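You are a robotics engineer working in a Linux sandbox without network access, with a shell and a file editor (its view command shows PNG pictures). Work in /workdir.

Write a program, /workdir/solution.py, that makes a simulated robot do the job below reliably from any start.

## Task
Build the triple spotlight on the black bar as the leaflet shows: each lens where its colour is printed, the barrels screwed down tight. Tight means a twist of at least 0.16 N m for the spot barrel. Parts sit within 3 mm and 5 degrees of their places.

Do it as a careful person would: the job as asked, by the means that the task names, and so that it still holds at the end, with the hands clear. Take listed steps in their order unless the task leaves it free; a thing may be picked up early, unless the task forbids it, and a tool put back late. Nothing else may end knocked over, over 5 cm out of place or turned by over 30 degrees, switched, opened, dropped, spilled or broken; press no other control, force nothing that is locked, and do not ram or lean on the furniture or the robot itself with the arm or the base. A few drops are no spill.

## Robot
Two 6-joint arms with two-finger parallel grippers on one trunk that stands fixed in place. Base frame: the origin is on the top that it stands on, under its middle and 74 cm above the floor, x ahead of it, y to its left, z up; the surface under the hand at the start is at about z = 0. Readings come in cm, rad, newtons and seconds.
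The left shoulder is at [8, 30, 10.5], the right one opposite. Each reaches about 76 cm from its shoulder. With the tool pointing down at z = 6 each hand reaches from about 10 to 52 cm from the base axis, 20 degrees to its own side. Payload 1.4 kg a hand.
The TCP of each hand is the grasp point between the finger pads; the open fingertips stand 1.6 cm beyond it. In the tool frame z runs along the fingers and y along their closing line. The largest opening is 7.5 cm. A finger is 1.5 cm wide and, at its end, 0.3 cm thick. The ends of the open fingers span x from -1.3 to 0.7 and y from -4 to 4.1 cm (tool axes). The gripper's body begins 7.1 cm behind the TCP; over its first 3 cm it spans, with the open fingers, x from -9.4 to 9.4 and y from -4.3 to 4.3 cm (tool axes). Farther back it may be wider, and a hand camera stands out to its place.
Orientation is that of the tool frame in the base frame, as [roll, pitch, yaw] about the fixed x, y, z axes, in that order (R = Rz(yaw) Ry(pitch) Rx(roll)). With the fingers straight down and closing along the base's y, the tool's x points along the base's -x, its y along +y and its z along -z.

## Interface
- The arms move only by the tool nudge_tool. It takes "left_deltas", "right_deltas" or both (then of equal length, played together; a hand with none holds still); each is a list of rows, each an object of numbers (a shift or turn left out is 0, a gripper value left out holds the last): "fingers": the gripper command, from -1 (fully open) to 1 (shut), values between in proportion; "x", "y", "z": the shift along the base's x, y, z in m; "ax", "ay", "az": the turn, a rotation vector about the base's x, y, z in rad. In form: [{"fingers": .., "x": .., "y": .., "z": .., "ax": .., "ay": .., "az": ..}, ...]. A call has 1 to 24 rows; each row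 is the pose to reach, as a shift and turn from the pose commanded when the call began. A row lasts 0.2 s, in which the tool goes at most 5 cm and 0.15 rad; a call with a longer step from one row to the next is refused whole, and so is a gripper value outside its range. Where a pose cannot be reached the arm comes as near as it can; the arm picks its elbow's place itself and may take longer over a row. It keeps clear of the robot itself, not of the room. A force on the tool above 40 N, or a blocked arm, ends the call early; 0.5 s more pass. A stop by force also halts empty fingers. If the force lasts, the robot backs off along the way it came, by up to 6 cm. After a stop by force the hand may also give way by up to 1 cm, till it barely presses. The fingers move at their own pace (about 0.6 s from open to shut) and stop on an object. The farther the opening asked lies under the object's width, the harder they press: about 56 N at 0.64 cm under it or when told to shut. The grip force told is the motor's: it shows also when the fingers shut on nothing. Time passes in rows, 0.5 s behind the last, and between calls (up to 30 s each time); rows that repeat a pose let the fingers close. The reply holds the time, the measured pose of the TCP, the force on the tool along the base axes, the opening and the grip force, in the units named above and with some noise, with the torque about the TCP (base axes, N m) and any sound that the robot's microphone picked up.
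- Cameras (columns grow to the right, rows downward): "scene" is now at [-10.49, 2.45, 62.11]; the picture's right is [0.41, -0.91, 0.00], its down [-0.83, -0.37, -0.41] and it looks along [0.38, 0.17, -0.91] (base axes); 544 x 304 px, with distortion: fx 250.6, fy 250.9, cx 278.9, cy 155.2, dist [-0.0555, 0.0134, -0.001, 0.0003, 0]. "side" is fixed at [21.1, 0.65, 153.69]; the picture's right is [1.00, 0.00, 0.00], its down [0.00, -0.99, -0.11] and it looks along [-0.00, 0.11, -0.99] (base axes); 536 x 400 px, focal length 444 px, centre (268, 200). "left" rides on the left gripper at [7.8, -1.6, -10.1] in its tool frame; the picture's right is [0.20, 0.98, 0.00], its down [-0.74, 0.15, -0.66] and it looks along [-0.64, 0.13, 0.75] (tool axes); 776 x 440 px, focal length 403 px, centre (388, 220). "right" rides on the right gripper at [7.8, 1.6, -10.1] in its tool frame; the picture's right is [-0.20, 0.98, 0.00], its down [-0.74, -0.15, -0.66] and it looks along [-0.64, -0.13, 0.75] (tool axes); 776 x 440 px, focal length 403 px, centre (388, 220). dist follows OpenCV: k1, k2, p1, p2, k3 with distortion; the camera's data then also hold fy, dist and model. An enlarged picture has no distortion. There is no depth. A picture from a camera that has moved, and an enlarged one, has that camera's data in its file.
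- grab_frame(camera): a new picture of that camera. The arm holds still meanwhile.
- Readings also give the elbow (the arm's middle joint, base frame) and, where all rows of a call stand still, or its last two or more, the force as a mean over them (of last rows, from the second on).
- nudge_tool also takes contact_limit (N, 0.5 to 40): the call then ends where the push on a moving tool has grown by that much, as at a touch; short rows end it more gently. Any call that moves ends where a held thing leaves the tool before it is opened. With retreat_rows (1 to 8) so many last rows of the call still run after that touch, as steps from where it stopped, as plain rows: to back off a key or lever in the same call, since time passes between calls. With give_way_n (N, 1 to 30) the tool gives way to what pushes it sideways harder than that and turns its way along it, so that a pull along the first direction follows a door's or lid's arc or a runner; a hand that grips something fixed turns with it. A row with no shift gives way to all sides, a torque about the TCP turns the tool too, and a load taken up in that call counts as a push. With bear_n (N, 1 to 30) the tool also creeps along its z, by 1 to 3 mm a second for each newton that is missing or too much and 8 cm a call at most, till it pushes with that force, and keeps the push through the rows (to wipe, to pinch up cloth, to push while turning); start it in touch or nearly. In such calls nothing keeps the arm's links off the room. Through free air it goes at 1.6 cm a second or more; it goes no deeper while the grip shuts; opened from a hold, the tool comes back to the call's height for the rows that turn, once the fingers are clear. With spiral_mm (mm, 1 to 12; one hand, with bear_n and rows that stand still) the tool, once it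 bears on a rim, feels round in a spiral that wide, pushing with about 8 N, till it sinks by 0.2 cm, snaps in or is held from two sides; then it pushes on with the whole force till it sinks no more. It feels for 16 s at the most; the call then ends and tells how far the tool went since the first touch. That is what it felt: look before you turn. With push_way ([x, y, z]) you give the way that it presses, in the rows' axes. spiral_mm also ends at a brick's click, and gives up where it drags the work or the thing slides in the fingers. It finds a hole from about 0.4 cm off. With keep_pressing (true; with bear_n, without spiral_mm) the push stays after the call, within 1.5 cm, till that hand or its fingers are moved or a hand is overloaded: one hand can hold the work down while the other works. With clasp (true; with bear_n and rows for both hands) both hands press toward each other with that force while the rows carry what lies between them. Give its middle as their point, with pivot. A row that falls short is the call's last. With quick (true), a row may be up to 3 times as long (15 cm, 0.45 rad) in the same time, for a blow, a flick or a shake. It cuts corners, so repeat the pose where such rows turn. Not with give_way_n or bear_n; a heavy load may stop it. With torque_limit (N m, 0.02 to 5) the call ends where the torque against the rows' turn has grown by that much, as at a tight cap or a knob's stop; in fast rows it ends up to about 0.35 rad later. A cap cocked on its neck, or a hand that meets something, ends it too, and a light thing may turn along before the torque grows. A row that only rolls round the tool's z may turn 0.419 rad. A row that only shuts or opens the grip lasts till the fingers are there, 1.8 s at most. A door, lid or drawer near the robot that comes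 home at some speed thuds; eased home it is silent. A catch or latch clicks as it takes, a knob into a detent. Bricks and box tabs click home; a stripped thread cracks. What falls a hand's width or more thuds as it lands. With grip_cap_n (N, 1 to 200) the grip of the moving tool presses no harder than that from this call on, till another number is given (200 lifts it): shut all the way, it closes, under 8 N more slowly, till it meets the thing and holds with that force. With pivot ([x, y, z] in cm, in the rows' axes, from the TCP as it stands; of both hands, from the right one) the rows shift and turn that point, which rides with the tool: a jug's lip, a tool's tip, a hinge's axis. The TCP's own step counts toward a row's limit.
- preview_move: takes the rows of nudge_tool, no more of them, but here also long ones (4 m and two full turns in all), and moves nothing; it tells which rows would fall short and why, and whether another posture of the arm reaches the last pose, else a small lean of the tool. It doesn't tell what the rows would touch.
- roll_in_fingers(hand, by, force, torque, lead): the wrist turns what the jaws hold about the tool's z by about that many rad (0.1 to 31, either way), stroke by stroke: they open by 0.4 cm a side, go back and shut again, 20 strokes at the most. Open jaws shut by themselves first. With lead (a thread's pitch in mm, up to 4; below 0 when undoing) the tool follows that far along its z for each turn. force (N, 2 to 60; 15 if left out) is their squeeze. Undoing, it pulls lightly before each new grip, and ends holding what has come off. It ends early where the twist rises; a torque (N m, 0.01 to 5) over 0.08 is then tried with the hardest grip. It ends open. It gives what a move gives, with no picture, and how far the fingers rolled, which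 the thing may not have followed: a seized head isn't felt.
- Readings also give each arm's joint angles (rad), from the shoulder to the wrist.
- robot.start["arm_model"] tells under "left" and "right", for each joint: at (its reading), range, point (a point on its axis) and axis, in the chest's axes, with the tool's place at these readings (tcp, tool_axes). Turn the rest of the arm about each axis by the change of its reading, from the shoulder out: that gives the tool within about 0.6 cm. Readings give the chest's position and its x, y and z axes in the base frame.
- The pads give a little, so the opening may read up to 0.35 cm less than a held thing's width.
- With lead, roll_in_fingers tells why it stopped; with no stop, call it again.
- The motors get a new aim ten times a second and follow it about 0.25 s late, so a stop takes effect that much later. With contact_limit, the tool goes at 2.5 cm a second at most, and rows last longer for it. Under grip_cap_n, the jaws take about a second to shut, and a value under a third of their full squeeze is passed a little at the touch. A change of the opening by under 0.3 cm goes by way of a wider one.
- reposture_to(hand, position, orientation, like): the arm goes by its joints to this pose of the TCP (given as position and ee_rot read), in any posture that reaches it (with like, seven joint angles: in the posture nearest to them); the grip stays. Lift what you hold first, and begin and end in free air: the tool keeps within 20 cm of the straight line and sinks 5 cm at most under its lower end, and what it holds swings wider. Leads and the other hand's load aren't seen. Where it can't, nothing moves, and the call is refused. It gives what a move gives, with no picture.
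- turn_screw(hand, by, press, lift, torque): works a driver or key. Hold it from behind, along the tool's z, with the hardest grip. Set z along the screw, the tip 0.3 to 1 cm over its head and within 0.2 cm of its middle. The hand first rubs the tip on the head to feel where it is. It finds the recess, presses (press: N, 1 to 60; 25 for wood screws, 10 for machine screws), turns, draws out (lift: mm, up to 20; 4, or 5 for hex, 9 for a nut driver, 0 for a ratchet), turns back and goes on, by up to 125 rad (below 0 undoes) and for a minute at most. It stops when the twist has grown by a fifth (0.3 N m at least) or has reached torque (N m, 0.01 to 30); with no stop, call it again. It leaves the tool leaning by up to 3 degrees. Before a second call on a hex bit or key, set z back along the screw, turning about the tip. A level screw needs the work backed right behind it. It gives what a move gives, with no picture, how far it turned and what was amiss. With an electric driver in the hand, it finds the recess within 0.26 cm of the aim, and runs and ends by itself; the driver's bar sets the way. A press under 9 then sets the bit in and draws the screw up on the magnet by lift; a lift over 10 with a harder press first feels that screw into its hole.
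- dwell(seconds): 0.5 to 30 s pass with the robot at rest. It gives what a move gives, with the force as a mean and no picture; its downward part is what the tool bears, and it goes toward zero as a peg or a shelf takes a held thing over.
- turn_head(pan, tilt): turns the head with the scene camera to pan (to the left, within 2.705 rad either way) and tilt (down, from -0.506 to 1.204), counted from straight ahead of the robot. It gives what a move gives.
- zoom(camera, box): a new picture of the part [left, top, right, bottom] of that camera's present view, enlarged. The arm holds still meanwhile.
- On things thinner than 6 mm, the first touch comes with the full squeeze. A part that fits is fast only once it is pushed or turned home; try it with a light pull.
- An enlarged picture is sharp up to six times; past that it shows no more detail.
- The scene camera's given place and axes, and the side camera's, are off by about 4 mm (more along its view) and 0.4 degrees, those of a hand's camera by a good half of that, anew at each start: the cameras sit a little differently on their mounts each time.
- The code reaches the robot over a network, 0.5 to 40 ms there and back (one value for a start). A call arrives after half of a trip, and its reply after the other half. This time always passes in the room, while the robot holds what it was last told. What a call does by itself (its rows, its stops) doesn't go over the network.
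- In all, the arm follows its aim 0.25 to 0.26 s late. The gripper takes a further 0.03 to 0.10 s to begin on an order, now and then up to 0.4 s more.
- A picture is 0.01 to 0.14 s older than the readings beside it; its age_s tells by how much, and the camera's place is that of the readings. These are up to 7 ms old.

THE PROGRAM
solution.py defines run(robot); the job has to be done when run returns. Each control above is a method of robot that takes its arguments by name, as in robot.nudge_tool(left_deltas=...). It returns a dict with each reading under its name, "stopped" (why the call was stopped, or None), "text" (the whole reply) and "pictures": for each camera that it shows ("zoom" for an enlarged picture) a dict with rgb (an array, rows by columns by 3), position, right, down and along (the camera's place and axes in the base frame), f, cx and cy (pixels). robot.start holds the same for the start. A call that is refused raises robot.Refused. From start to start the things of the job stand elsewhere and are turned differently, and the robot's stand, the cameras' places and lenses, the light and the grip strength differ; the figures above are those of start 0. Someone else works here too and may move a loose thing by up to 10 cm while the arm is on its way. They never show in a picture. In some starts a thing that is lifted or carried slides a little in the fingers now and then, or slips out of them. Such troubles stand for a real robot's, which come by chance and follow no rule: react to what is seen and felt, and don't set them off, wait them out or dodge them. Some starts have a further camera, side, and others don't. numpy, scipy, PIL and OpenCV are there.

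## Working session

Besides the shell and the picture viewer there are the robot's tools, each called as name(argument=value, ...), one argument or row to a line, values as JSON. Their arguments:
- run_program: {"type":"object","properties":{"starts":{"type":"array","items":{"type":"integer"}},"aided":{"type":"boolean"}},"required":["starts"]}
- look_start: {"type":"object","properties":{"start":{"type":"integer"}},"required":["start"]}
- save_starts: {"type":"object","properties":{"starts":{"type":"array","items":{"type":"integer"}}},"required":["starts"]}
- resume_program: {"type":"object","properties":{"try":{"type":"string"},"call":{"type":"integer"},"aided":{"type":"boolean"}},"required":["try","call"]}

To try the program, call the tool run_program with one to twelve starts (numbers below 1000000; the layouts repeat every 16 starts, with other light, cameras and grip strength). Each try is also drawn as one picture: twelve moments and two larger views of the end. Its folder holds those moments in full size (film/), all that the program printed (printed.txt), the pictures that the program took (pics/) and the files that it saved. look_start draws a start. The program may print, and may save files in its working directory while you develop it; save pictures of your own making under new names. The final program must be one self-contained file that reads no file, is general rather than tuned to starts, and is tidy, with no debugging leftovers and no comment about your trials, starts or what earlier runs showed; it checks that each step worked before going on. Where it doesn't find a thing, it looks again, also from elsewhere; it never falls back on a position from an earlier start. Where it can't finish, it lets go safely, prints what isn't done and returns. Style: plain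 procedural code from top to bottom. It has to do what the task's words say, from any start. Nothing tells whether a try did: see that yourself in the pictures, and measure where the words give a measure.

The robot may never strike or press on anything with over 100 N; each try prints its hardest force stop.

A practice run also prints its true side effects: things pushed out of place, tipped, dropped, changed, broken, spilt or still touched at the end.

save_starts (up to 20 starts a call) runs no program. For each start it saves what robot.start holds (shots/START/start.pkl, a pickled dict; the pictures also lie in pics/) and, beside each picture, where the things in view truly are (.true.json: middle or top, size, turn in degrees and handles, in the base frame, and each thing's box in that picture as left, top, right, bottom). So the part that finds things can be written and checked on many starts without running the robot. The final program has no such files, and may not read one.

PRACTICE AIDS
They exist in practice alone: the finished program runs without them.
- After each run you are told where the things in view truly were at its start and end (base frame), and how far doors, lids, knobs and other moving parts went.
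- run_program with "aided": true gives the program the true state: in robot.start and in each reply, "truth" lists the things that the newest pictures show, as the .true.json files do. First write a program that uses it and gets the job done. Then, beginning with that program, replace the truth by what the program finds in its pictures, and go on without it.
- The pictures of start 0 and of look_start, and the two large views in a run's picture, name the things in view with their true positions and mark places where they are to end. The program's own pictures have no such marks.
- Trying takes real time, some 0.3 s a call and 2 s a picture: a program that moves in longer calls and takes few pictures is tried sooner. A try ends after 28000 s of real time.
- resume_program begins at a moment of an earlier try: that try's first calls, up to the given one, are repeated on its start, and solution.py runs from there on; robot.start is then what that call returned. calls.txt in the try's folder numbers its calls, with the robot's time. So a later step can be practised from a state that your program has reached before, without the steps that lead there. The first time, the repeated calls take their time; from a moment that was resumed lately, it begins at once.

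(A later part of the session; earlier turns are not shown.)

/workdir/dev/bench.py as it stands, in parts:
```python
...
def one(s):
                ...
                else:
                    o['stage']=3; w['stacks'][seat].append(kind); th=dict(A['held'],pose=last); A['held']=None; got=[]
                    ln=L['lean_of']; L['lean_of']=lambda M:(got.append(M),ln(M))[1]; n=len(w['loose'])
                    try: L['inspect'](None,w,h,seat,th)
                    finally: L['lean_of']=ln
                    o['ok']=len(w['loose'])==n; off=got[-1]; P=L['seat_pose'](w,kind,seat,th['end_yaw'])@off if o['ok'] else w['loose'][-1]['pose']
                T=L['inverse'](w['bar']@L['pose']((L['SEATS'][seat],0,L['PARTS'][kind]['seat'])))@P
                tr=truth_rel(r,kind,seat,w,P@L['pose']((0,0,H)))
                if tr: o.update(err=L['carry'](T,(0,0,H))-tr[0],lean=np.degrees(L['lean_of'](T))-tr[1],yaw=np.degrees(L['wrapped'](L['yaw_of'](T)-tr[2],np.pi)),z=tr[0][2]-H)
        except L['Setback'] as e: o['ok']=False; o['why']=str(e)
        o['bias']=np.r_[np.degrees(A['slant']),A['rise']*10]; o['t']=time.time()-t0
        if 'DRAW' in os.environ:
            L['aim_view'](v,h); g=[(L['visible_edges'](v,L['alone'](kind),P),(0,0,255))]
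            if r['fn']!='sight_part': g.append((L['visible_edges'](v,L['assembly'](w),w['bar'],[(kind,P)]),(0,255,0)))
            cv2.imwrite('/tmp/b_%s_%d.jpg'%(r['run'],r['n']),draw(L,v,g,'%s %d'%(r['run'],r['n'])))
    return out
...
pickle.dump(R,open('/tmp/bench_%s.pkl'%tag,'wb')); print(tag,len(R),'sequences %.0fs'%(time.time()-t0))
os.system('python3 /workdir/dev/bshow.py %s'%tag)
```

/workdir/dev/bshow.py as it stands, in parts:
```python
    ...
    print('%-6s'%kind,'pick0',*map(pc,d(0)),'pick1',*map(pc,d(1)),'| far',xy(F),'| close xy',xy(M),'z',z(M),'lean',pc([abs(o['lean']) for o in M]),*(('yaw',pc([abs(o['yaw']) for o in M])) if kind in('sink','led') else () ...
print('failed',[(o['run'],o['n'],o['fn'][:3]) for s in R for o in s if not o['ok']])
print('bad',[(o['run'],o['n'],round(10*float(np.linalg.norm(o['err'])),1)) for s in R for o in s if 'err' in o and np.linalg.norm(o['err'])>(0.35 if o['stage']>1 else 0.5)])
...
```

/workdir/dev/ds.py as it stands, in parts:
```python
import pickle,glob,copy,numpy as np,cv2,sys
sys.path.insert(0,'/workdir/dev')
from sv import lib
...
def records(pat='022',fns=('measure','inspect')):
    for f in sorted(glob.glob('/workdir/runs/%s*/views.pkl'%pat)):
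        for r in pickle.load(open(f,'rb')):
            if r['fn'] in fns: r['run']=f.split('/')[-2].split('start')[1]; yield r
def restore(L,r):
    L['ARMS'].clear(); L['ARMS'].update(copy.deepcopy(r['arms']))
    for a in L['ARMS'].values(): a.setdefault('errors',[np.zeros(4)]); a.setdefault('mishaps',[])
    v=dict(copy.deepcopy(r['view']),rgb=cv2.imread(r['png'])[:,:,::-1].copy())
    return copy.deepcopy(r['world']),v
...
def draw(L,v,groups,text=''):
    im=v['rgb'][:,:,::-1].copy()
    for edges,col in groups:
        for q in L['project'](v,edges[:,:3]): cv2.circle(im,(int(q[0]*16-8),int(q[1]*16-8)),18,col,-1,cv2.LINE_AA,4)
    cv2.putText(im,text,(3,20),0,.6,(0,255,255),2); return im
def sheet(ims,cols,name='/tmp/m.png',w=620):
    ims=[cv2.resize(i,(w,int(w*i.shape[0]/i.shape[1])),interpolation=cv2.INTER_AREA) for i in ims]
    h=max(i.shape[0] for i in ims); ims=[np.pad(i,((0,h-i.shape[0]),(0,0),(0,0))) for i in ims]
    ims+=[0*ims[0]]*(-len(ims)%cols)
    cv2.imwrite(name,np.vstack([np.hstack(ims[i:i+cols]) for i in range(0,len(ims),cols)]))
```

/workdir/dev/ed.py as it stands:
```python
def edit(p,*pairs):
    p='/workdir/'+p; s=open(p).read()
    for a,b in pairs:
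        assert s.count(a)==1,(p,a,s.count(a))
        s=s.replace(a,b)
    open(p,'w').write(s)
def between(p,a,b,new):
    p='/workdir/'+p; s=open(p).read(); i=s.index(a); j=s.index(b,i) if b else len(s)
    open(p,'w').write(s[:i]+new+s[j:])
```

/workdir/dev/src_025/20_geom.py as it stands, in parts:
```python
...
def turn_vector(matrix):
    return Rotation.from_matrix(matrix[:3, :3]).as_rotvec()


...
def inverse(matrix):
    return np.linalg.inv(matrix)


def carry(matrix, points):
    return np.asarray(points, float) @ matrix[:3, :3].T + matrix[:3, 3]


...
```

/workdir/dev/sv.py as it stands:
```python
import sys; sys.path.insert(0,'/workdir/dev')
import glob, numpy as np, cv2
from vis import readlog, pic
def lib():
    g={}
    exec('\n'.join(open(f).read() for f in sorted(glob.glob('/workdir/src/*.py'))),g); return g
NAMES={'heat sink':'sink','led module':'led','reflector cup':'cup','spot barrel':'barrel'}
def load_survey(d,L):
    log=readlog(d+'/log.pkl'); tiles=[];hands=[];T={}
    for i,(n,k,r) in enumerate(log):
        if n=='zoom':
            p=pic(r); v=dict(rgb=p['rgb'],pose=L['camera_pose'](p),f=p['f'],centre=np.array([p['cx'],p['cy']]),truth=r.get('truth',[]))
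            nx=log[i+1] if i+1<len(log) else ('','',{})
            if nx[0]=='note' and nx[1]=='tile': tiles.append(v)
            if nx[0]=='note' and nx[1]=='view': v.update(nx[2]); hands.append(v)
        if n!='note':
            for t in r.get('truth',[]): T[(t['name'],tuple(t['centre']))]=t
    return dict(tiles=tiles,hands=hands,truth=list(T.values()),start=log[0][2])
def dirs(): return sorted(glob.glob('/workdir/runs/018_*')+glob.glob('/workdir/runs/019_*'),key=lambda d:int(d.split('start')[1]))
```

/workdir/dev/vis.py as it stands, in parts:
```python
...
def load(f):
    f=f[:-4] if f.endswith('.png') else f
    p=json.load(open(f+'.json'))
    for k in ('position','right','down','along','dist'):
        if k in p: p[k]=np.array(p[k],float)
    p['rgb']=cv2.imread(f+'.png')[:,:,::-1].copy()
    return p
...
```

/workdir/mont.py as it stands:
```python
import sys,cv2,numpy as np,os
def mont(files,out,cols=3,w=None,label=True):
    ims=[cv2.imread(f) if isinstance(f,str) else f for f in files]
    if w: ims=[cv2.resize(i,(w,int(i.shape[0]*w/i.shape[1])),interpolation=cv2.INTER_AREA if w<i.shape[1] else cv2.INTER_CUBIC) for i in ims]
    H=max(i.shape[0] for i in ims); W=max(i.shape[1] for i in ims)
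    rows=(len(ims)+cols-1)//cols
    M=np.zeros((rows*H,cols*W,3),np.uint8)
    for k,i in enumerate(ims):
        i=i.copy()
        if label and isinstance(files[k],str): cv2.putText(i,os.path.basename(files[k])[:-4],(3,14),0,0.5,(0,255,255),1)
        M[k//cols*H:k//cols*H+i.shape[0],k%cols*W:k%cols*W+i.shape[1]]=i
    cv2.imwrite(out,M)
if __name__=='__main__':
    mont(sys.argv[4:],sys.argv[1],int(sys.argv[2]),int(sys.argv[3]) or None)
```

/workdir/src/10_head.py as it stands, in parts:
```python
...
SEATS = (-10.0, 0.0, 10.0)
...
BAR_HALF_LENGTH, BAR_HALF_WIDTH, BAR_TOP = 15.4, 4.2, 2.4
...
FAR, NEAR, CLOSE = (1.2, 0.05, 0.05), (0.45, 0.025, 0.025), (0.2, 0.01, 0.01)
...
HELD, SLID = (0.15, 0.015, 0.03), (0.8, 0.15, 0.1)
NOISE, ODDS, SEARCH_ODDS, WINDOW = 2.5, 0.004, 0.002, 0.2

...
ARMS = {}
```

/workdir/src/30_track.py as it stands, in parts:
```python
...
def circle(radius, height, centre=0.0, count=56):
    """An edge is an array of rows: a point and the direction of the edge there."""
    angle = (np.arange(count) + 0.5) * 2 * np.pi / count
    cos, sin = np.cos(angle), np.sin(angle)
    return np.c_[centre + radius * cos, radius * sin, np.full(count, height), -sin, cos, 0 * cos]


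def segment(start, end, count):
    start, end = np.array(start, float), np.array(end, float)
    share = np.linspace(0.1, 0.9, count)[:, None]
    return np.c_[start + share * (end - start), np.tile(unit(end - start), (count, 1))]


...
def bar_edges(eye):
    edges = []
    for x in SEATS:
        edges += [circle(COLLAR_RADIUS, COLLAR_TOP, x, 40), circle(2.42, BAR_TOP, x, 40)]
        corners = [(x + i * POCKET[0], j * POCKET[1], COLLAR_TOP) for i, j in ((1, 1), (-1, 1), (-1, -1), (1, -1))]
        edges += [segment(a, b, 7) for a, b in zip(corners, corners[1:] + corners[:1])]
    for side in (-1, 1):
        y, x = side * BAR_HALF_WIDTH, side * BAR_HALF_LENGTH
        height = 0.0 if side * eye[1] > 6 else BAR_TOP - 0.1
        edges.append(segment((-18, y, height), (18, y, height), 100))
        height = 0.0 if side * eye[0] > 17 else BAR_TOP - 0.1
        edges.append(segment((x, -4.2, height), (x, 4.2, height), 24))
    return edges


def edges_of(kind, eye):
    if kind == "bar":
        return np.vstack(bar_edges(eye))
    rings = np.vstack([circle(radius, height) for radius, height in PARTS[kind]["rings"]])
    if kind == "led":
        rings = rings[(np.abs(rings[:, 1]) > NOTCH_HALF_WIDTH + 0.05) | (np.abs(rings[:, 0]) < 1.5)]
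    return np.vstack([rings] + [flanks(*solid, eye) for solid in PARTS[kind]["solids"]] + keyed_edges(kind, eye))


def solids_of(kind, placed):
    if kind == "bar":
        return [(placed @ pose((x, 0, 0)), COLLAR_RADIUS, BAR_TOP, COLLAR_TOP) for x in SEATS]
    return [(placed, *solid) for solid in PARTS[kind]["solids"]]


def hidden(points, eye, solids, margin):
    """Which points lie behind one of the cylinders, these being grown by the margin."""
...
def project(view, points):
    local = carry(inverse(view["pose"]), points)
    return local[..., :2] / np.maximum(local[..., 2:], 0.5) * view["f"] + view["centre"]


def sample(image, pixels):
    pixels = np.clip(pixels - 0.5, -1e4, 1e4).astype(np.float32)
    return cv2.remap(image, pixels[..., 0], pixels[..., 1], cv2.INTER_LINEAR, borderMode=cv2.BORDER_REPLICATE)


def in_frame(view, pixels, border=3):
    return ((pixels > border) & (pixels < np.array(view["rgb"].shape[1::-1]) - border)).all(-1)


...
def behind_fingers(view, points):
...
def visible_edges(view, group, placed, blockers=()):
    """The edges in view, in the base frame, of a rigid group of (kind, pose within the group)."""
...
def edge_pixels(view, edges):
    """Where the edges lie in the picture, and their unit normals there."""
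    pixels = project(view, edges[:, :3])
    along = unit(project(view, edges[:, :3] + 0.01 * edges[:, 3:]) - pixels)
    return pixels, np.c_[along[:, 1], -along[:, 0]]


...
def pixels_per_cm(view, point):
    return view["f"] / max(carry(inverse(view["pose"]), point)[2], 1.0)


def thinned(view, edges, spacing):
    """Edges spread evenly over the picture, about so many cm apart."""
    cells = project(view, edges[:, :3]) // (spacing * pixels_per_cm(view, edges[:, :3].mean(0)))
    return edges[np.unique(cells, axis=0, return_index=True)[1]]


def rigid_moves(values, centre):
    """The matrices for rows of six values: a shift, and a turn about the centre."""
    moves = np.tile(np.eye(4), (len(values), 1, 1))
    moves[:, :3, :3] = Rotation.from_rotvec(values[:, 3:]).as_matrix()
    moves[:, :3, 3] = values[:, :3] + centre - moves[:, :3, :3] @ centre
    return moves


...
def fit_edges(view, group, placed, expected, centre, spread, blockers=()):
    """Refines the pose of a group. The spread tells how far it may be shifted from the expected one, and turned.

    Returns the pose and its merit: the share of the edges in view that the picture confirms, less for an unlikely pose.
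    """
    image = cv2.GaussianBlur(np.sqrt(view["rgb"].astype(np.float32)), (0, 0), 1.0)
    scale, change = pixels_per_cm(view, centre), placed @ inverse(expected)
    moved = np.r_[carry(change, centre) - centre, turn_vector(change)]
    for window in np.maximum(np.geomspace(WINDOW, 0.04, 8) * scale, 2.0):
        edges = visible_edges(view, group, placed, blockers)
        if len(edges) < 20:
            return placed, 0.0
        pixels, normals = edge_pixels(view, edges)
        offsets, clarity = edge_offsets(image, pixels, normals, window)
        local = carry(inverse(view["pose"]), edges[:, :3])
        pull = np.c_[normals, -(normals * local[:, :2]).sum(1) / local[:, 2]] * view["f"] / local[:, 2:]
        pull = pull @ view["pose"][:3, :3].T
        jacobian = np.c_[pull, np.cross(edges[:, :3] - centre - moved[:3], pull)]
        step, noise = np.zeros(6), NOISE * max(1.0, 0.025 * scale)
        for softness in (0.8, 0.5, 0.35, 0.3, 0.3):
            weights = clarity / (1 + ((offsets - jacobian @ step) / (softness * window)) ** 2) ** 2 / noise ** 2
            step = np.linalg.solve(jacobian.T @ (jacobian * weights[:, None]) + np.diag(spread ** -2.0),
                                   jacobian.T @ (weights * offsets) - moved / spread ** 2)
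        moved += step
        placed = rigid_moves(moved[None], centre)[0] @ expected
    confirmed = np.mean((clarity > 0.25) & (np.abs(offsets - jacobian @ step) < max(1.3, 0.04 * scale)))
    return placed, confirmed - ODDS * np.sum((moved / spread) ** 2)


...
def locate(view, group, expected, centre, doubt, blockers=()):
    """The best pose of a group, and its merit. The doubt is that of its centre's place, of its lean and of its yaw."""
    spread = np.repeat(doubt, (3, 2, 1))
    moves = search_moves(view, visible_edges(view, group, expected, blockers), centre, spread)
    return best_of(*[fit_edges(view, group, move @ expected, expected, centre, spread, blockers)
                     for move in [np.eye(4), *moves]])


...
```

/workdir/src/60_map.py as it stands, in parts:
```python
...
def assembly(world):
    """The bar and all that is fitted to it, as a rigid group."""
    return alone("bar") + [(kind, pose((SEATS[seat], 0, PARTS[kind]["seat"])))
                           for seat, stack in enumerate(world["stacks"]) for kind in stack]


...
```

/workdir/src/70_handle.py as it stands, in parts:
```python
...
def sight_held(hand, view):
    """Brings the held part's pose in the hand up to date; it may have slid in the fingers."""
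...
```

View /tmp/m.png

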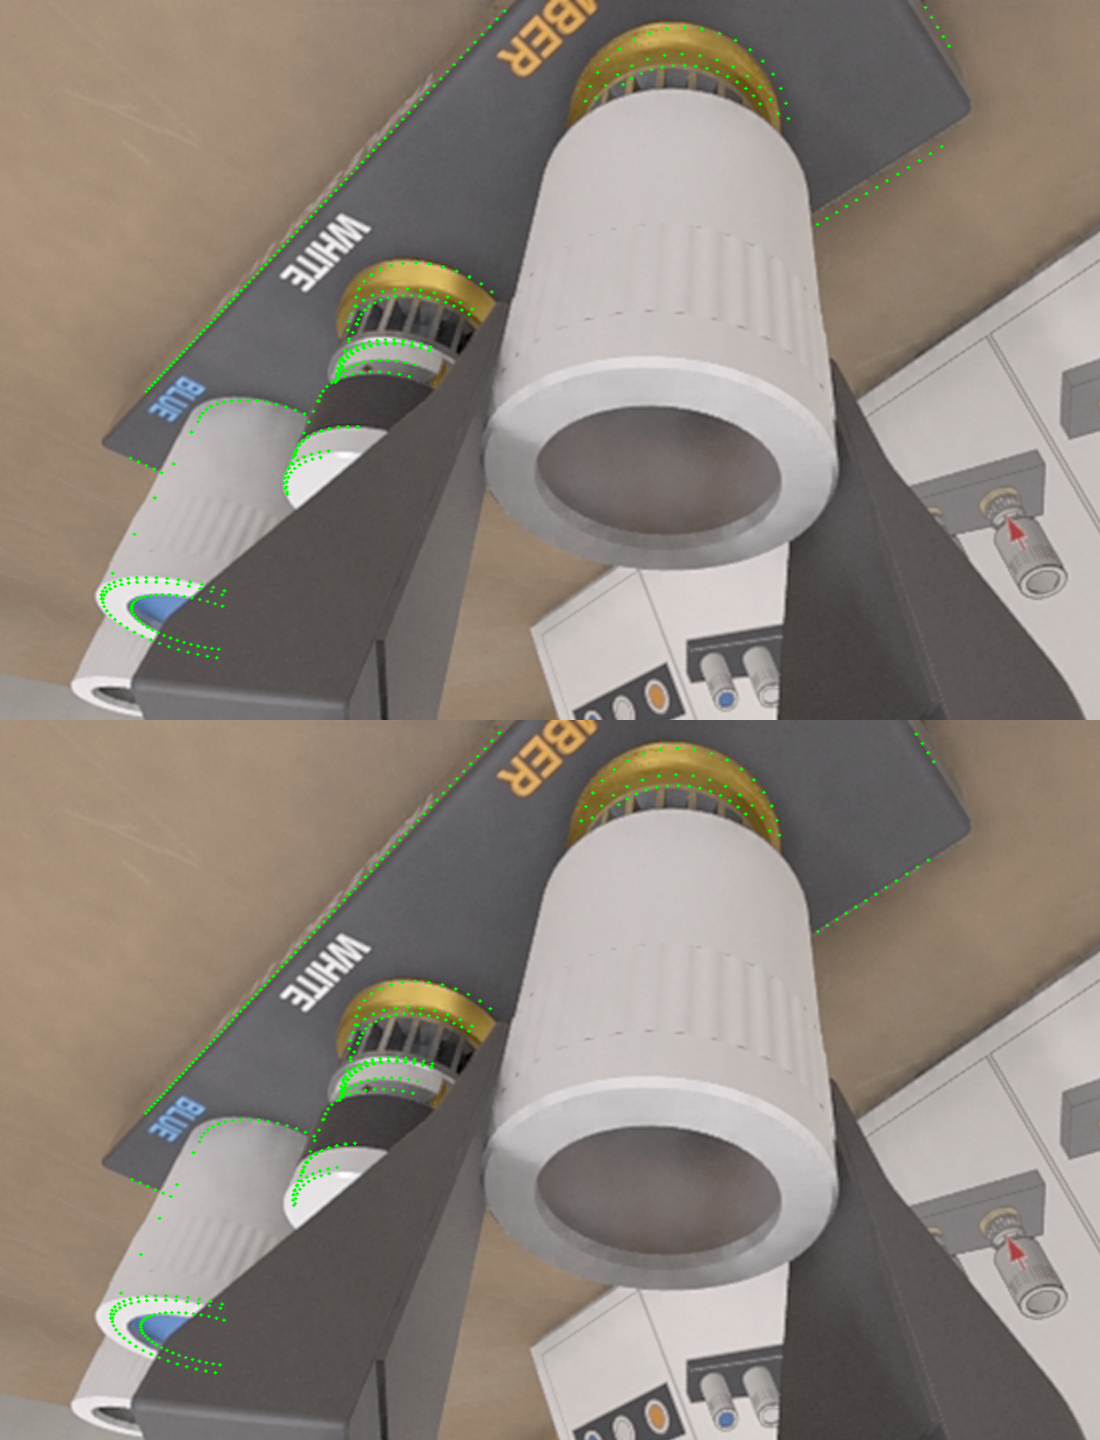

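```bash
cd /workdir/dev; cat > /tmp/a.py <<'E'
import sys; sys.path.insert(0,'/workdir/dev')
from ds import *
np.set_printoptions(precision=2,suppress=True,linewidth=200)
L=lib(); globals().update(L)
r=[r for r in records('024_start'+sys.argv[1],('measure',)) if r['n']==int(sys.argv[2])][0]
w,v=restore(L,r); h=r['hand']
P=sight_held(h,v); bl=[(ARMS[h]['held']['kind'],P)]
c=carry(w['bar'],(SEATS[r['args']['seat']],0,4)); g=assembly(w)
print(w['stacks'],carry(inverse(w['bar']),v['pose'][:3,3]))
rng=np.random.default_rng(0); sp=np.repeat((0.45,0.03,0.03),(3,2,1)); F=[]
b0=locate(v,g,w['bar'],c,(0.45,0.025,0.025),bl)[0]
for k in range(150):
    st=rigid_moves(rng.normal(size=(1,6))*sp*0.4,c)[0]@b0
    F.append(fit_edges(v,g,st,w['bar'],c,sp*2,bl))
F.sort(key=lambda f:-f[1])
for b,m in F[:60:5]: print('%.2f'%m,(inverse(b)@P)[:3,3],np.degrees(turn_vector(b@inverse(w['bar']))))
vv=dict(v,rgb=cv2.resize((255*(v['rgb']/255.)**0.6).astype(np.uint8),None,fx=2,fy=2,interpolation=cv2.INTER_CUBIC),f=v['f']*2,centre=v['centre']*2)
cv2.imwrite('/tmp/m.png',draw(L,vv,[(visible_edges(v,g,F[0][0],bl),(0,255,0))],'')[:720])
E
python3 /tmp/a.py 71 909
```

```text
[['sink', 'led', 'cup', 'lens', 'barrel'], ['sink', 'led', 'cup', 'lens'], ['sink', 'led', 'cup', 'lens']] [17.26  7.43 20.25]
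0.69 [9.83 0.01 5.54] [ 0.5  -1.07 -0.21]
0.68 [10.04  0.04  5.72] [ 0.34 -0.68 -0.16]
0.67 [ 9.77 -0.    5.48] [ 0.58 -1.15 -0.18]
0.67 [ 9.77 -0.01  5.48] [ 0.58 -1.16 -0.18]
0.67 [9.9  0.03 5.61] [ 0.4  -0.94 -0.22]
0.67 [10.04  0.05  5.72] [ 0.33 -0.69 -0.17]
0.66 [9.9  0.03 5.61] [ 0.4  -0.94 -0.22]
0.66 [ 9.68 -0.03  5.39] [ 0.69 -1.31 -0.16]
0.66 [9.87 0.15 5.57] [ 0.18 -1.68 -0.72]
0.65 [9.93 0.05 5.62] [-0.1  -2.31 -0.07]
0.65 [10.15  0.11  5.78] [-0.11 -1.84 -0.08]
0.63 [10.16 -0.1   5.79] [ 0.55  0.22 -0.24]
```

View /tmp/m.png

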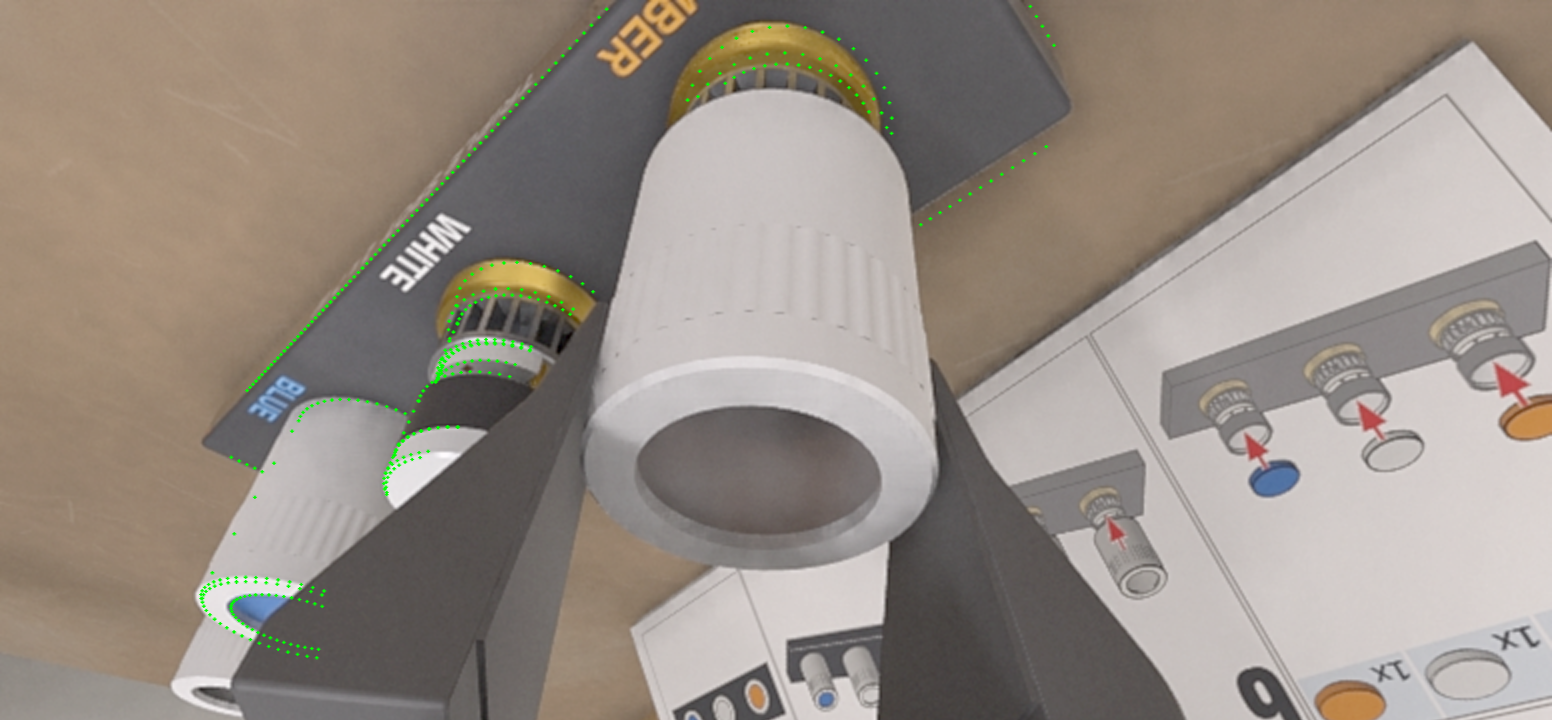

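```bash
cd /workdir/dev; cat > g1.py <<'E'
import sys; sys.path.insert(0,'/workdir/dev')
from ds import *
import multiprocessing as mp
np.set_printoptions(precision=2,suppress=True,linewidth=200)
L=lib(); globals().update(L)
be=L['bar_edges']
def bar_edges(eye):
    e=be(eye); k=len(e)-4
    return e[:k]+[x for x,near in zip(e[k:],(-eye[1]>4,-eye[0]>15,eye[1]>4,eye[0]>15)) if not near]
L['bar_edges']=bar_edges
def one(r):
    w,v=restore(L,r); h=r['hand']; kind=ARMS[h]['held']['kind']
    try: P=sight_held(h,v)
    except Setback: return []
    bl=[(kind,P)]; g=assembly(w)
    b,m=locate(v,g,w['bar'],carry(w['bar'],(SEATS[r['args']['seat']],0,4)),NEAR,bl)
    if m<0.7: return []
    eye=carry(inverse(b),v['pose'][:3,3]); s=np.sign(eye[1]); out=[]
    if abs(eye[1])<4.3: return []
    im=cv2.GaussianBlur(np.sqrt(v['rgb'].astype(np.float32)),(0,0),1.0)
    sol=[x for k,l in g for x in solids_of(k,b@l)]+solids_of(kind,P)
    for x in np.arange(-14,14.1,2):
        zs=np.linspace(-0.8,2.4,33); pts=np.r_[[(x,s*4.25,z) for z in zs],[(x,s*(4.25-d),2.4) for d in (0.1,0.2,0.3,0.4,0.5)]]
        W=carry(b,pts); px=project(v,W)
        if not in_frame(v,px).all() or hidden(W,v['pose'][:3,3],sol,0.2).any() or behind_fingers(v,W).any(): continue
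        ang=np.degrees(np.arcsin((abs(eye[1])-4.25)/np.linalg.norm(eye-[x,s*4.25,1.2])))
        ref=sample(im,project(v,carry(b,[(x,s*5.2,0),(x,s*3.95,2.4)]))[None])[0].mean(1)
        prof=sample(im,px[None])[0].mean(1)
        if ref[0]-ref[1]>1: out.append((ang,r['run'],(prof-ref[1])/(ref[0]-ref[1])))
    return out
rs=[r for r in records('02[24]',('measure',)) if r['caller']=='mount']
with mp.Pool(2) as p: O=sum(p.map(one,rs[::2]),[])
pickle.dump(O,open('/tmp/g1.pkl','wb'))
for a,b in ((0,3),(3,6),(6,9),(9,12),(12,15),(15,18),(18,22),(22,26),(26,32),(32,45)):
    Q=np.array([o[2] for o in O if a<=o[0]<b])
    if len(Q): print(a,b,len(Q),'z=-.6,-.3,0,.3,.8,1.4,2,2.2,2.4,y-.1,-.2:',np.median(Q,0)[[2,5,8,11,16,22,28,30,32,33,34]],'mid 20/80',np.percentile(Q[:,[11,12,27,28]].mean(1),(20,80)))
E
timeout 580 python3 g1.py
```

```text
0 3 47 z=-.6,-.3,0,.3,.8,1.4,2,2.2,2.4,y-.1,-.2: [ 0.13  0.15  0.18  0.16  0.23  0.22  0.2   0.21  0.21 -0.38 -0.23] mid 20/80 [-0.13  0.49]
3 6 106 z=-.6,-.3,0,.3,.8,1.4,2,2.2,2.4,y-.1,-.2: [ 0.34  0.3   0.27  0.3   0.41  0.53  0.36  0.08 -0.19 -0.37 -0.12] mid 20/80 [-0.1   0.52]
6 9 135 z=-.6,-.3,0,.3,.8,1.4,2,2.2,2.4,y-.1,-.2: [ 0.22  0.11  0.01  0.    0.03  0.34 -0.03 -0.29 -0.52 -0.49 -0.1 ] mid 20/80 [-0.55  0.31]
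9 12 62 z=-.6,-.3,0,.3,.8,1.4,2,2.2,2.4,y-.1,-.2: [ 0.3   0.14 -0.05 -0.13 -0.28 -0.09 -0.34 -0.62 -0.83 -0.46 -0.06] mid 20/80 [-0.93 -0.02]
12 15 5 z=-.6,-.3,0,.3,.8,1.4,2,2.2,2.4,y-.1,-.2: [ 0.55  0.37  0.16 -0.1  -0.3  -0.06 -0.53 -0.66 -0.83 -0.43 -0.05] mid 20/80 [-0.44 -0.12]
15 18 4 z=-.6,-.3,0,.3,.8,1.4,2,2.2,2.4,y-.1,-.2: [ 0.41  0.19 -0.11 -0.45 -1.04 -0.93 -0.92 -0.92 -0.71 -0.25  0.01] mid 20/80 [-0.87 -0.54]
18 22 9 z=-.6,-.3,0,.3,.8,1.4,2,2.2,2.4,y-.1,-.2: [ 0.54  0.24 -0.05 -0.22 -1.1  -0.89 -1.03 -1.03 -1.03 -0.64 -0.14] mid 20/80 [-0.87 -0.33]
22 26 1 z=-.6,-.3,0,.3,.8,1.4,2,2.2,2.4,y-.1,-.2: [ 0.79  0.38 -0.34 -0.73 -1.6  -1.64 -1.52 -1.31 -0.82 -0.36 -0.01] mid 20/80 [-1.18 -1.18]
```

```bash
cd /workdir/dev; cat > g2.py <<'E'
exec(open('g1.py').read().split('def one(r)')[0])
def one(r):
    w,v=restore(L,r); h=r['hand']; kind=ARMS[h]['held']['kind']
    eye=carry(inverse(w['bar']),v['pose'][:3,3])
    if abs(eye[1])<5: return None
    try: P=sight_held(h,v)
    except Setback: return None
    bl=[(kind,P)]; g=assembly(w)
    b,m=locate(v,g,w['bar'],carry(w['bar'],(SEATS[r['args']['seat']],0,4)),NEAR,bl)
    if m<0.68: return None
    eye=carry(inverse(b),v['pose'][:3,3]); s=np.sign(eye[1])
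    xs=[x for x in np.arange(-14,14.1,1) if in_frame(v,project(v,carry(b,[(x,s*4.25,0),(x,s*4.25,2.4)])),35).all()]
    if len(xs)<3: return None
    x=xs[len(xs)//2]; ang=np.degrees(np.arcsin((abs(eye[1])-4.25)/np.linalg.norm(eye-[x,s*4.25,1.2])))
    c=project(v,carry(b,(x,s*4.25,1.2))); k=300/(3.0*pixels_per_cm(v,carry(b,(x,s*4.25,1.2))))
    M=np.array([[k,0,150-k*(c[0]-.5)-.5],[0,k,110-k*(c[1]-.5)-.5]]); im=cv2.warpAffine((255*(v['rgb'][:,:,::-1]/255.)**0.6).astype(np.uint8),M,(300,220),flags=cv2.INTER_CUBIC)
    for z,col in ((0,(0,0,255)),(2.3,(0,255,0))):
        for q in project(v,carry(b,[(x+d,s*4.2,z) for d in (-1,-.5,0,.5,1)])): cv2.circle(im,tuple(((q-c)*k+[150,110]).astype(int).tolist()),2,col,-1)
    cv2.putText(im,'%s %d %.0f'%(r['run'],r['n'],ang),(3,15),0,.5,(0,255,255),1)
    return ang,im
rs=[r for r in records('024',('measure',)) if r['caller']=='mount']
with mp.Pool(2) as p: O=sorted([o for o in p.map(one,rs[1::2]) if o],key=lambda o:o[0])
print(len(O)); sheet([O[int(i)][1] for i in np.linspace(0,len(O)-1,20)],5,w=300)
E
timeout 580 python3 g2.py
```

```text
48
```

View /tmp/m.png

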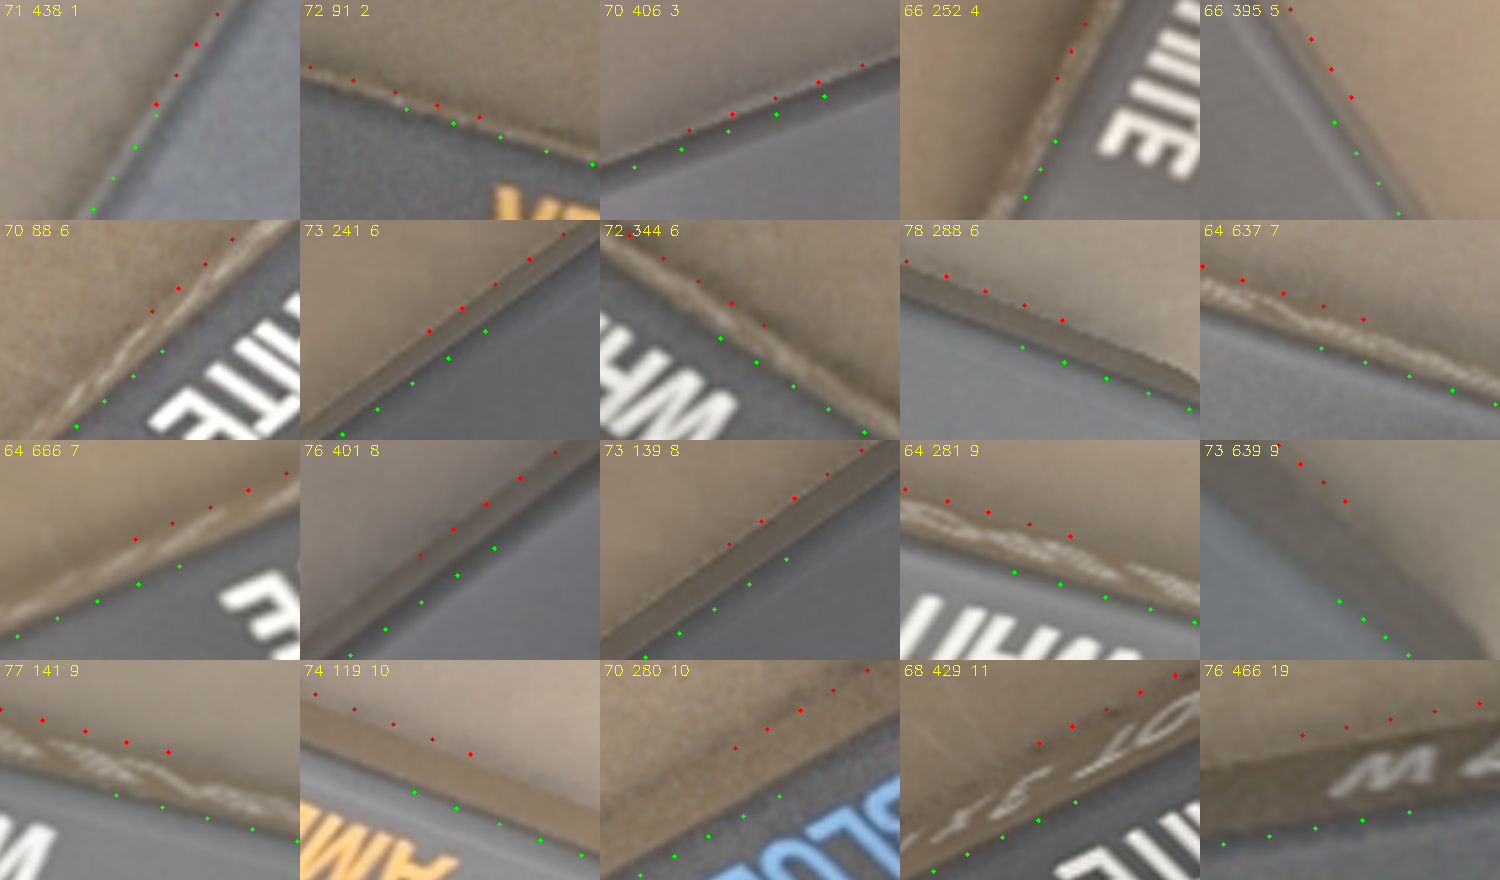

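```bash
cd /workdir/dev; cat > /tmp/e.py <<'E'
import sys; sys.path.insert(0,'/workdir/dev')
from ed import *
edit('src/30_track.py',('def bar_edges(eye):','def bar_edges():'),('np.vstack(bar_edges(eye))','np.vstack(bar_edges())'),
('''        y, x = side * BAR_HALF_WIDTH, side * BAR_HALF_LENGTH
        height = 0.0 if side * eye[1] > 6 else BAR_TOP - 0.1
        edges.append(segment((-18, y, height), (18, y, height), 100))
        height = 0.0 if side * eye[0] > 17 else BAR_TOP - 0.1
        edges.append(segment((x, -4.2, height), (x, 4.2, height), 24))
''','''        x, y, z = side * BAR_HALF_LENGTH, side * BAR_HALF_WIDTH, BAR_TOP - 0.1
        edges += [segment((-18, y, z), (18, y, z), 100), segment((x, -y, z), (x, y, z), 24)]
'''))
E
python3 /tmp/e.py; timeout 580 python3 bench.py n2 new cup,lens,barrel 1
```

```text
cup    pick0 [0.3 0.6 1.3] [1.9 4.  5.8] pick1 [0.1 0.2 0.3] [0.3 1.  2.3] | far [1.1 2.1 3. ] | close xy [0.7 1.6 2.9] z [1.  1.8 2.5] lean [0.6 1.1 3.2] | insp [0.6 1.3 2.1] [0.9 2.  2.7]
lens   pick0 [0.4 0.8 1.2] [1.8 3.1 9.9] pick1 [0.1 0.1 0.2] [0.3 0.7 1.9] | far [1.2 2.5 3.9] | close xy [0.8 1.7 2.3] z [0.7 1.9 3. ] lean [0.6 1.6 5.9] | insp [0.9 1.5 3.1] [0.8 1.6 2.4]
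barrel pick0 [0.3 0.5 0.9] [1.8 3.3 4.3] pick1 [0.1 0.2 0.3] [0.5 1.  1.6] | far [1.4 2.7 5.2] | close xy [0.9 1.7 3.2] z [0.7 1.9 3.6] lean [0.4 0.9 1.9] | insp  
failed [('66', 441, 'ins'), ('66', 449, 'sig'), ('66', 451, 'sig'), ('66', 453, 'sig'), ('66', 455, 'sig'), ('66', 473, 'sig'), ('66', 475, 'sig'), ('66', 477, 'sig')]
bad [('66', 585, 5.3), ('68', 551, 3.6), ('71', 841, 3.7), ('73', 684, 4.1)]
time {'sight_part': np.float64(0.31), 'measure': np.float64(0.77), 'inspect': np.float64(1.48)}
n2 114 sequences 427s
```

```bash
cd /workdir/dev; python3 - <<'E'
s=open('bench.py').read()
s=s.replace("if tr: o.update(","if tr: o.update(ray=L['unit']((P[:3,3]-v['pose'][:3,3])@w['bar'][:3,:3]),")
open('bench.py','w').write(s)
s=open('bshow.py').read()
s=s.replace("print('failed'","""    for nm,X in (('far',F),('close',M)):
        a=np.array([10*o['err']@o['ray'] for o in X]); c=np.array([10*np.linalg.norm(o['err']-(o['err']@o['ray'])*o['ray']) for o in X]); print('        %s along %.2f +- %.2f across rms %.2f'%(nm,a.mean(),a.std(),np.sqrt((c**2).mean())),end='')
    print()
print('failed'""")
open('bshow.py','w').write(s)
import pickle
for s in pickle.load(open('/tmp/bench_n2.pkl','rb')):
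    for o in s:
        if abs(o.get('lean',0))>2.6: print(o['run'],o['n'],o['kind'],o['stage'],o['lean'])
E
cat > /tmp/e.py <<'E'
import sys; sys.path.insert(0,'/workdir/dev')
from ed import *
edit('src/30_track.py',('''            return placed, 0.0
        pixels, normals = edge_pixels(view, edges)
        offsets, clarity''','''            return placed, 0.0
        edges = thinned(view, edges, THIN) if THIN else edges
        pixels, normals = edge_pixels(view, edges)
        offsets, clarity'''))
edit('src/10_head.py',('NOISE, ODDS','THIN = 0\nNOISE, ODDS'))
E
python3 /tmp/e.py; timeout 580 python3 bench.py n3 new cup,lens,barrel 1 THIN=0.2 NOISE=2.0
```

```text
70 404 lens 0 3.9412211370849004
70 406 lens 1 5.172395801428538
70 408 lens 2 5.74618639921798
70 410 lens 2 5.232055235996123
70 412 lens 2 5.8867400297581
70 414 lens 2 5.245844195504751
70 418 lens 3 6.578355395097166
74 458 cup 2 -3.1794580305395743
74 479 lens 2 -2.611837051703508
74 481 lens 2 -2.6760806645796893
74 483 lens 2 -2.7520268249908577
cup    pick0 [0.4 0.6 0.9] [1.8 4.1 5.9] pick1 [0.1 0.2 0.3] [0.4 1.  2.3] | far [1.1 2.  3.2] | close xy [0.8 1.4 2.4] z [1.  1.9 2.6] lean [0.6 1.  3.3] | insp [0.7 1.2 2.4] [0.8 1.9 2.5]
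        far along 0.83 +- 1.17 across rms 1.09        close along 0.77 +- 1.08 across rms 0.74
lens   pick0 [0.5 1.3 3.9] [ 1.9  3.2 10. ] pick1 [0.1 0.2 0.4] [0.3 0.7 2. ] | far [1.1 2.3 3. ] | close xy [0.8 1.7 3.8] z [0.8 1.8 3. ] lean [0.6 1.2 3.7] | insp [1.  1.6 2.2] [0.8 1.8 2.4]
        far along 0.24 +- 1.27 across rms 1.46        close along -0.28 +- 1.14 across rms 0.97
barrel pick0 [0.3 0.5 0.9] [1.9 3.3 4.3] pick1 [0.1 0.2 0.3] [0.5 1.1 1.6] | far [1.3 2.7 4.2] | close xy [0.8 1.6 3.2] z [0.7 1.9 4.1] lean [0.3 0.9 2.7] | insp  
        far along 0.47 +- 1.27 across rms 1.61        close along 0.47 +- 1.08 across rms 1.08
failed [('66', 441, 'ins'), ('66', 449, 'sig'), ('66', 451, 'sig'), ('66', 453, 'sig'), ('66', 455, 'sig'), ('66', 473, 'sig')]
bad [('64', 845, 4.2), ('64', 853, 3.6), ('71', 903, 4.7), ('71', 905, 4.5), ('71', 907, 3.7), ('73', 650, 3.8)]
time {'sight_part': np.float64(0.3), 'measure': np.float64(0.73), 'inspect': np.float64(1.42)}
n3 114 sequences 411s
```

```bash
cd /workdir/dev; DRAW=1 ONLY="70:404 74:458 74:481" python3 bench.py t new all >/dev/null; python3 bshow.py t all | cut -c1-150; python3 ../mont.py /tmp/m.png 3 520 /tmp/b_70_401.jpg /tmp/b_70_404.jpg /tmp/b_70_412.jpg /tmp/b_74_456.jpg /tmp/b_74_458.jpg /tmp/b_74_481.jpg || ls /tmp/b_70* /tmp/b_74*
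```

```text
70 394 lens sight 0 True  bias [ 8.9 -1.3 -0.2 -3. ]
70 396 lens sight 1 True  bias [ 7.8 -1.2 -0.2  0.5]
70 398 lens sight 2 True  bias [ 7.8 -1.2 -0.2 -0.3]
70 404 lens measu 0 True  bias [ 1.5 -0.1 -0.8 -4.2] err [-0.3 -1.1  3. ] lean 3.9 z 3.3
70 406 lens measu 1 True  bias [ 1.2 -0.2 -0.9 -6.7] err [ 0.1 -0.5  0.8] lean 5.2 z 1.1
70 408 lens measu 2 True  bias [ 1.3 -0.2 -0.7 -6.9] err [-1.1  0.5  0.3] lean 5.7 z 0.8
70 410 lens measu 2 True  bias [ 1.2  0.3 -0.6 -7.3] err [ 0.   0.6 -0.5] lean 5.2 z 0.3
70 412 lens measu 2 True  bias [ 1.1  0.5 -0.4 -7.3] err [-0.1  0.6 -0.9] lean 5.9 z 1.1
70 414 lens measu 2 True  bias [ 1.   0.6 -0.3 -7. ] err [ 0.3 -0.  -0.2] lean 5.2 z 0.0
70 418 lens inspe 3 True  bias [ 1.5  0.1 -0.3 -7. ] err [-0.5 -0.1  0.1] lean 6.6 z 0.0
74 434 cup sight 0 True  bias [-1.1  0.7  2.9 -0.4]
74 436 cup sight 1 True  bias [-0.8  1.   2.9 -0.4]
74 438 cup sight 2 True  bias [-0.8  1.1  2.9 -0.6]
74 440 cup sight 2 True  bias [-0.8  1.2  2.9 -0.8]
74 442 cup sight 2 True  bias [-0.7  1.3  2.9 -0.7]
74 444 cup sight 2 True  bias [-0.7  1.3  2.9 -0.9]
74 449 cup measu 0 True  bias [ 1.1  0.4  2.9 -1.9] err [-1.1 -2.8 -2.7] lean 1.4 z 4.1
74 451 cup measu 1 True  bias [ 1.3  0.2  3.  -0.6] err [-0.9 -1.7 -0.9] lean 1.1 z 1.9
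74 453 cup measu 2 True  bias [1.3 0.2 3.5 0.6] err [-0.7 -1.7 -0.3] lean -0.0 z 0.9
74 455 cup measu 2 True  bias [0.9 0.2 3.4 0.6] err [-0.3 -0.7  0.1] lean -0.1 z 0.4
74 458 cup measu 2 True  bias [0.5 0.2 3.5 0.7] err [ 0.3 -0.7 -0.9] lean -3.2 z 0.0
74 462 cup inspe 3 True  bias [ 1.2  0.7  3.3 -0.7] err [-0.2 -0.8 -0.5] lean 0.8 z 0.0
74 465 lens sight 0 True  bias [ 0.2  0.4  3.4 -0.7]
74 467 lens sight 1 True  bias [0.4 0.3 3.4 0.2]
74 469 lens sight 2 True  bias [0.4 0.3 3.4 0.2]
74 473 lens measu 0 True  bias [ 0.2  1.1  3.5 -2.7] err [-0.1 -2.  -2.6] lean 1.2 z 3.9
74 475 lens measu 1 True  bias [ 0.2  1.   3.2 -1.7] err [ 0.6 -1.1 -1.9] lean 0.1 z 1.7
74 477 lens measu 2 True  bias [ 1.3  2.3  3.1 -1.5] err [-0.4 -1.6 -1.6] lean -1.6 z 0.8
74 479 lens measu 2 True  bias [ 1.3  2.5  3.2 -1.7] err [-0.3 -2.1 -1.3] lean -2.6 z 0.9
74 481 lens measu 2 True  bias [ 1.2  2.5  3.2 -1.7] err [-0.1 -1.6 -1.6] lean -2.7 z 0.9
74 483 lens measu 2 True  bias [ 1.3  2.6  3.3 -1.3] err [ 0.5 -1.4 -1.1] lean -2.8 z 0.0
74 487 lens inspe 3 True  bias [ 0.9  1.8  3.3 -2.7] err [ 0.3 -1.6 -1.4] lean 2.0 z 0.0
/tmp/b_70_394.jpg
/tmp/b_70_396.jpg
/tmp/b_70_398.jpg
/tmp/b_70_404.jpg
/tmp/b_70_406.jpg
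/tmp/b_70_408.jpg
/tmp/b_70_410.jpg
/tmp/b_70_412.jpg
/tmp/b_70_414.jpg
/tmp/b_70_418.jpg
/tmp/b_74_434.jpg
/tmp/b_74_436.jpg
/tmp/b_74_438.jpg
/tmp/b_74_440.jpg
/tmp/b_74_442.jpg
/tmp/b_74_444.jpg
/tmp/b_74_449.jpg
/tmp/b_74_451.jpg
/tmp/b_74_453.jpg
/tmp/b_74_455.jpg
/tmp/b_74_458.jpg
/tmp/b_74_462.jpg
/tmp/b_74_465.jpg
/tmp/b_74_467.jpg
/tmp/b_74_469.jpg
/tmp/b_74_473.jpg
/tmp/b_74_475.jpg
/tmp/b_74_477.jpg
/tmp/b_74_479.jpg
/tmp/b_74_481.jpg
/tmp/b_74_483.jpg
/tmp/b_74_487.jpg[ WARN:0@0.006] global loadsave.cpp:275 findDecoder imread_('/tmp/b_70_401.jpg'): can't open/read file: check file path/integrity
[ WARN:0@0.010] global loadsave.cpp:275 findDecoder imread_('/tmp/b_74_456.jpg'): can't open/read file: check file path/integrity
Traceback (most recent call last):
  File "/workdir/dev/../mont.py", line 14, in <module>
    mont(sys.argv[4:],sys.argv[1],int(sys.argv[2]),int(sys.argv[3]) or None)
    ~~~~^^^^^^^^^^^^^^^^^^^^^^^^^^^^^^^^^^^^^^^^^^^^^^^^^^^^^^^^^^^^^^^^^^^^
  File "/workdir/dev/../mont.py", line 4, in mont
    if w: ims=[cv2.resize(i,(w,int(i.shape[0]*w/i.shape[1])),interpolation=cv2.INTER_AREA if w<i.shape[1] else cv2.INTER_CUBIC) for i in ims]
                                   ^^^^^^^
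AttributeError: 'NoneType' object has no attribute 'shape'
```

```bash
cd /workdir/dev; python3 ../mont.py /tmp/m.png 2 776 /tmp/b_70_398.jpg /tmp/b_70_404.jpg /tmp/b_70_412.jpg /tmp/b_70_418.jpg
```

```text
(no output)
```

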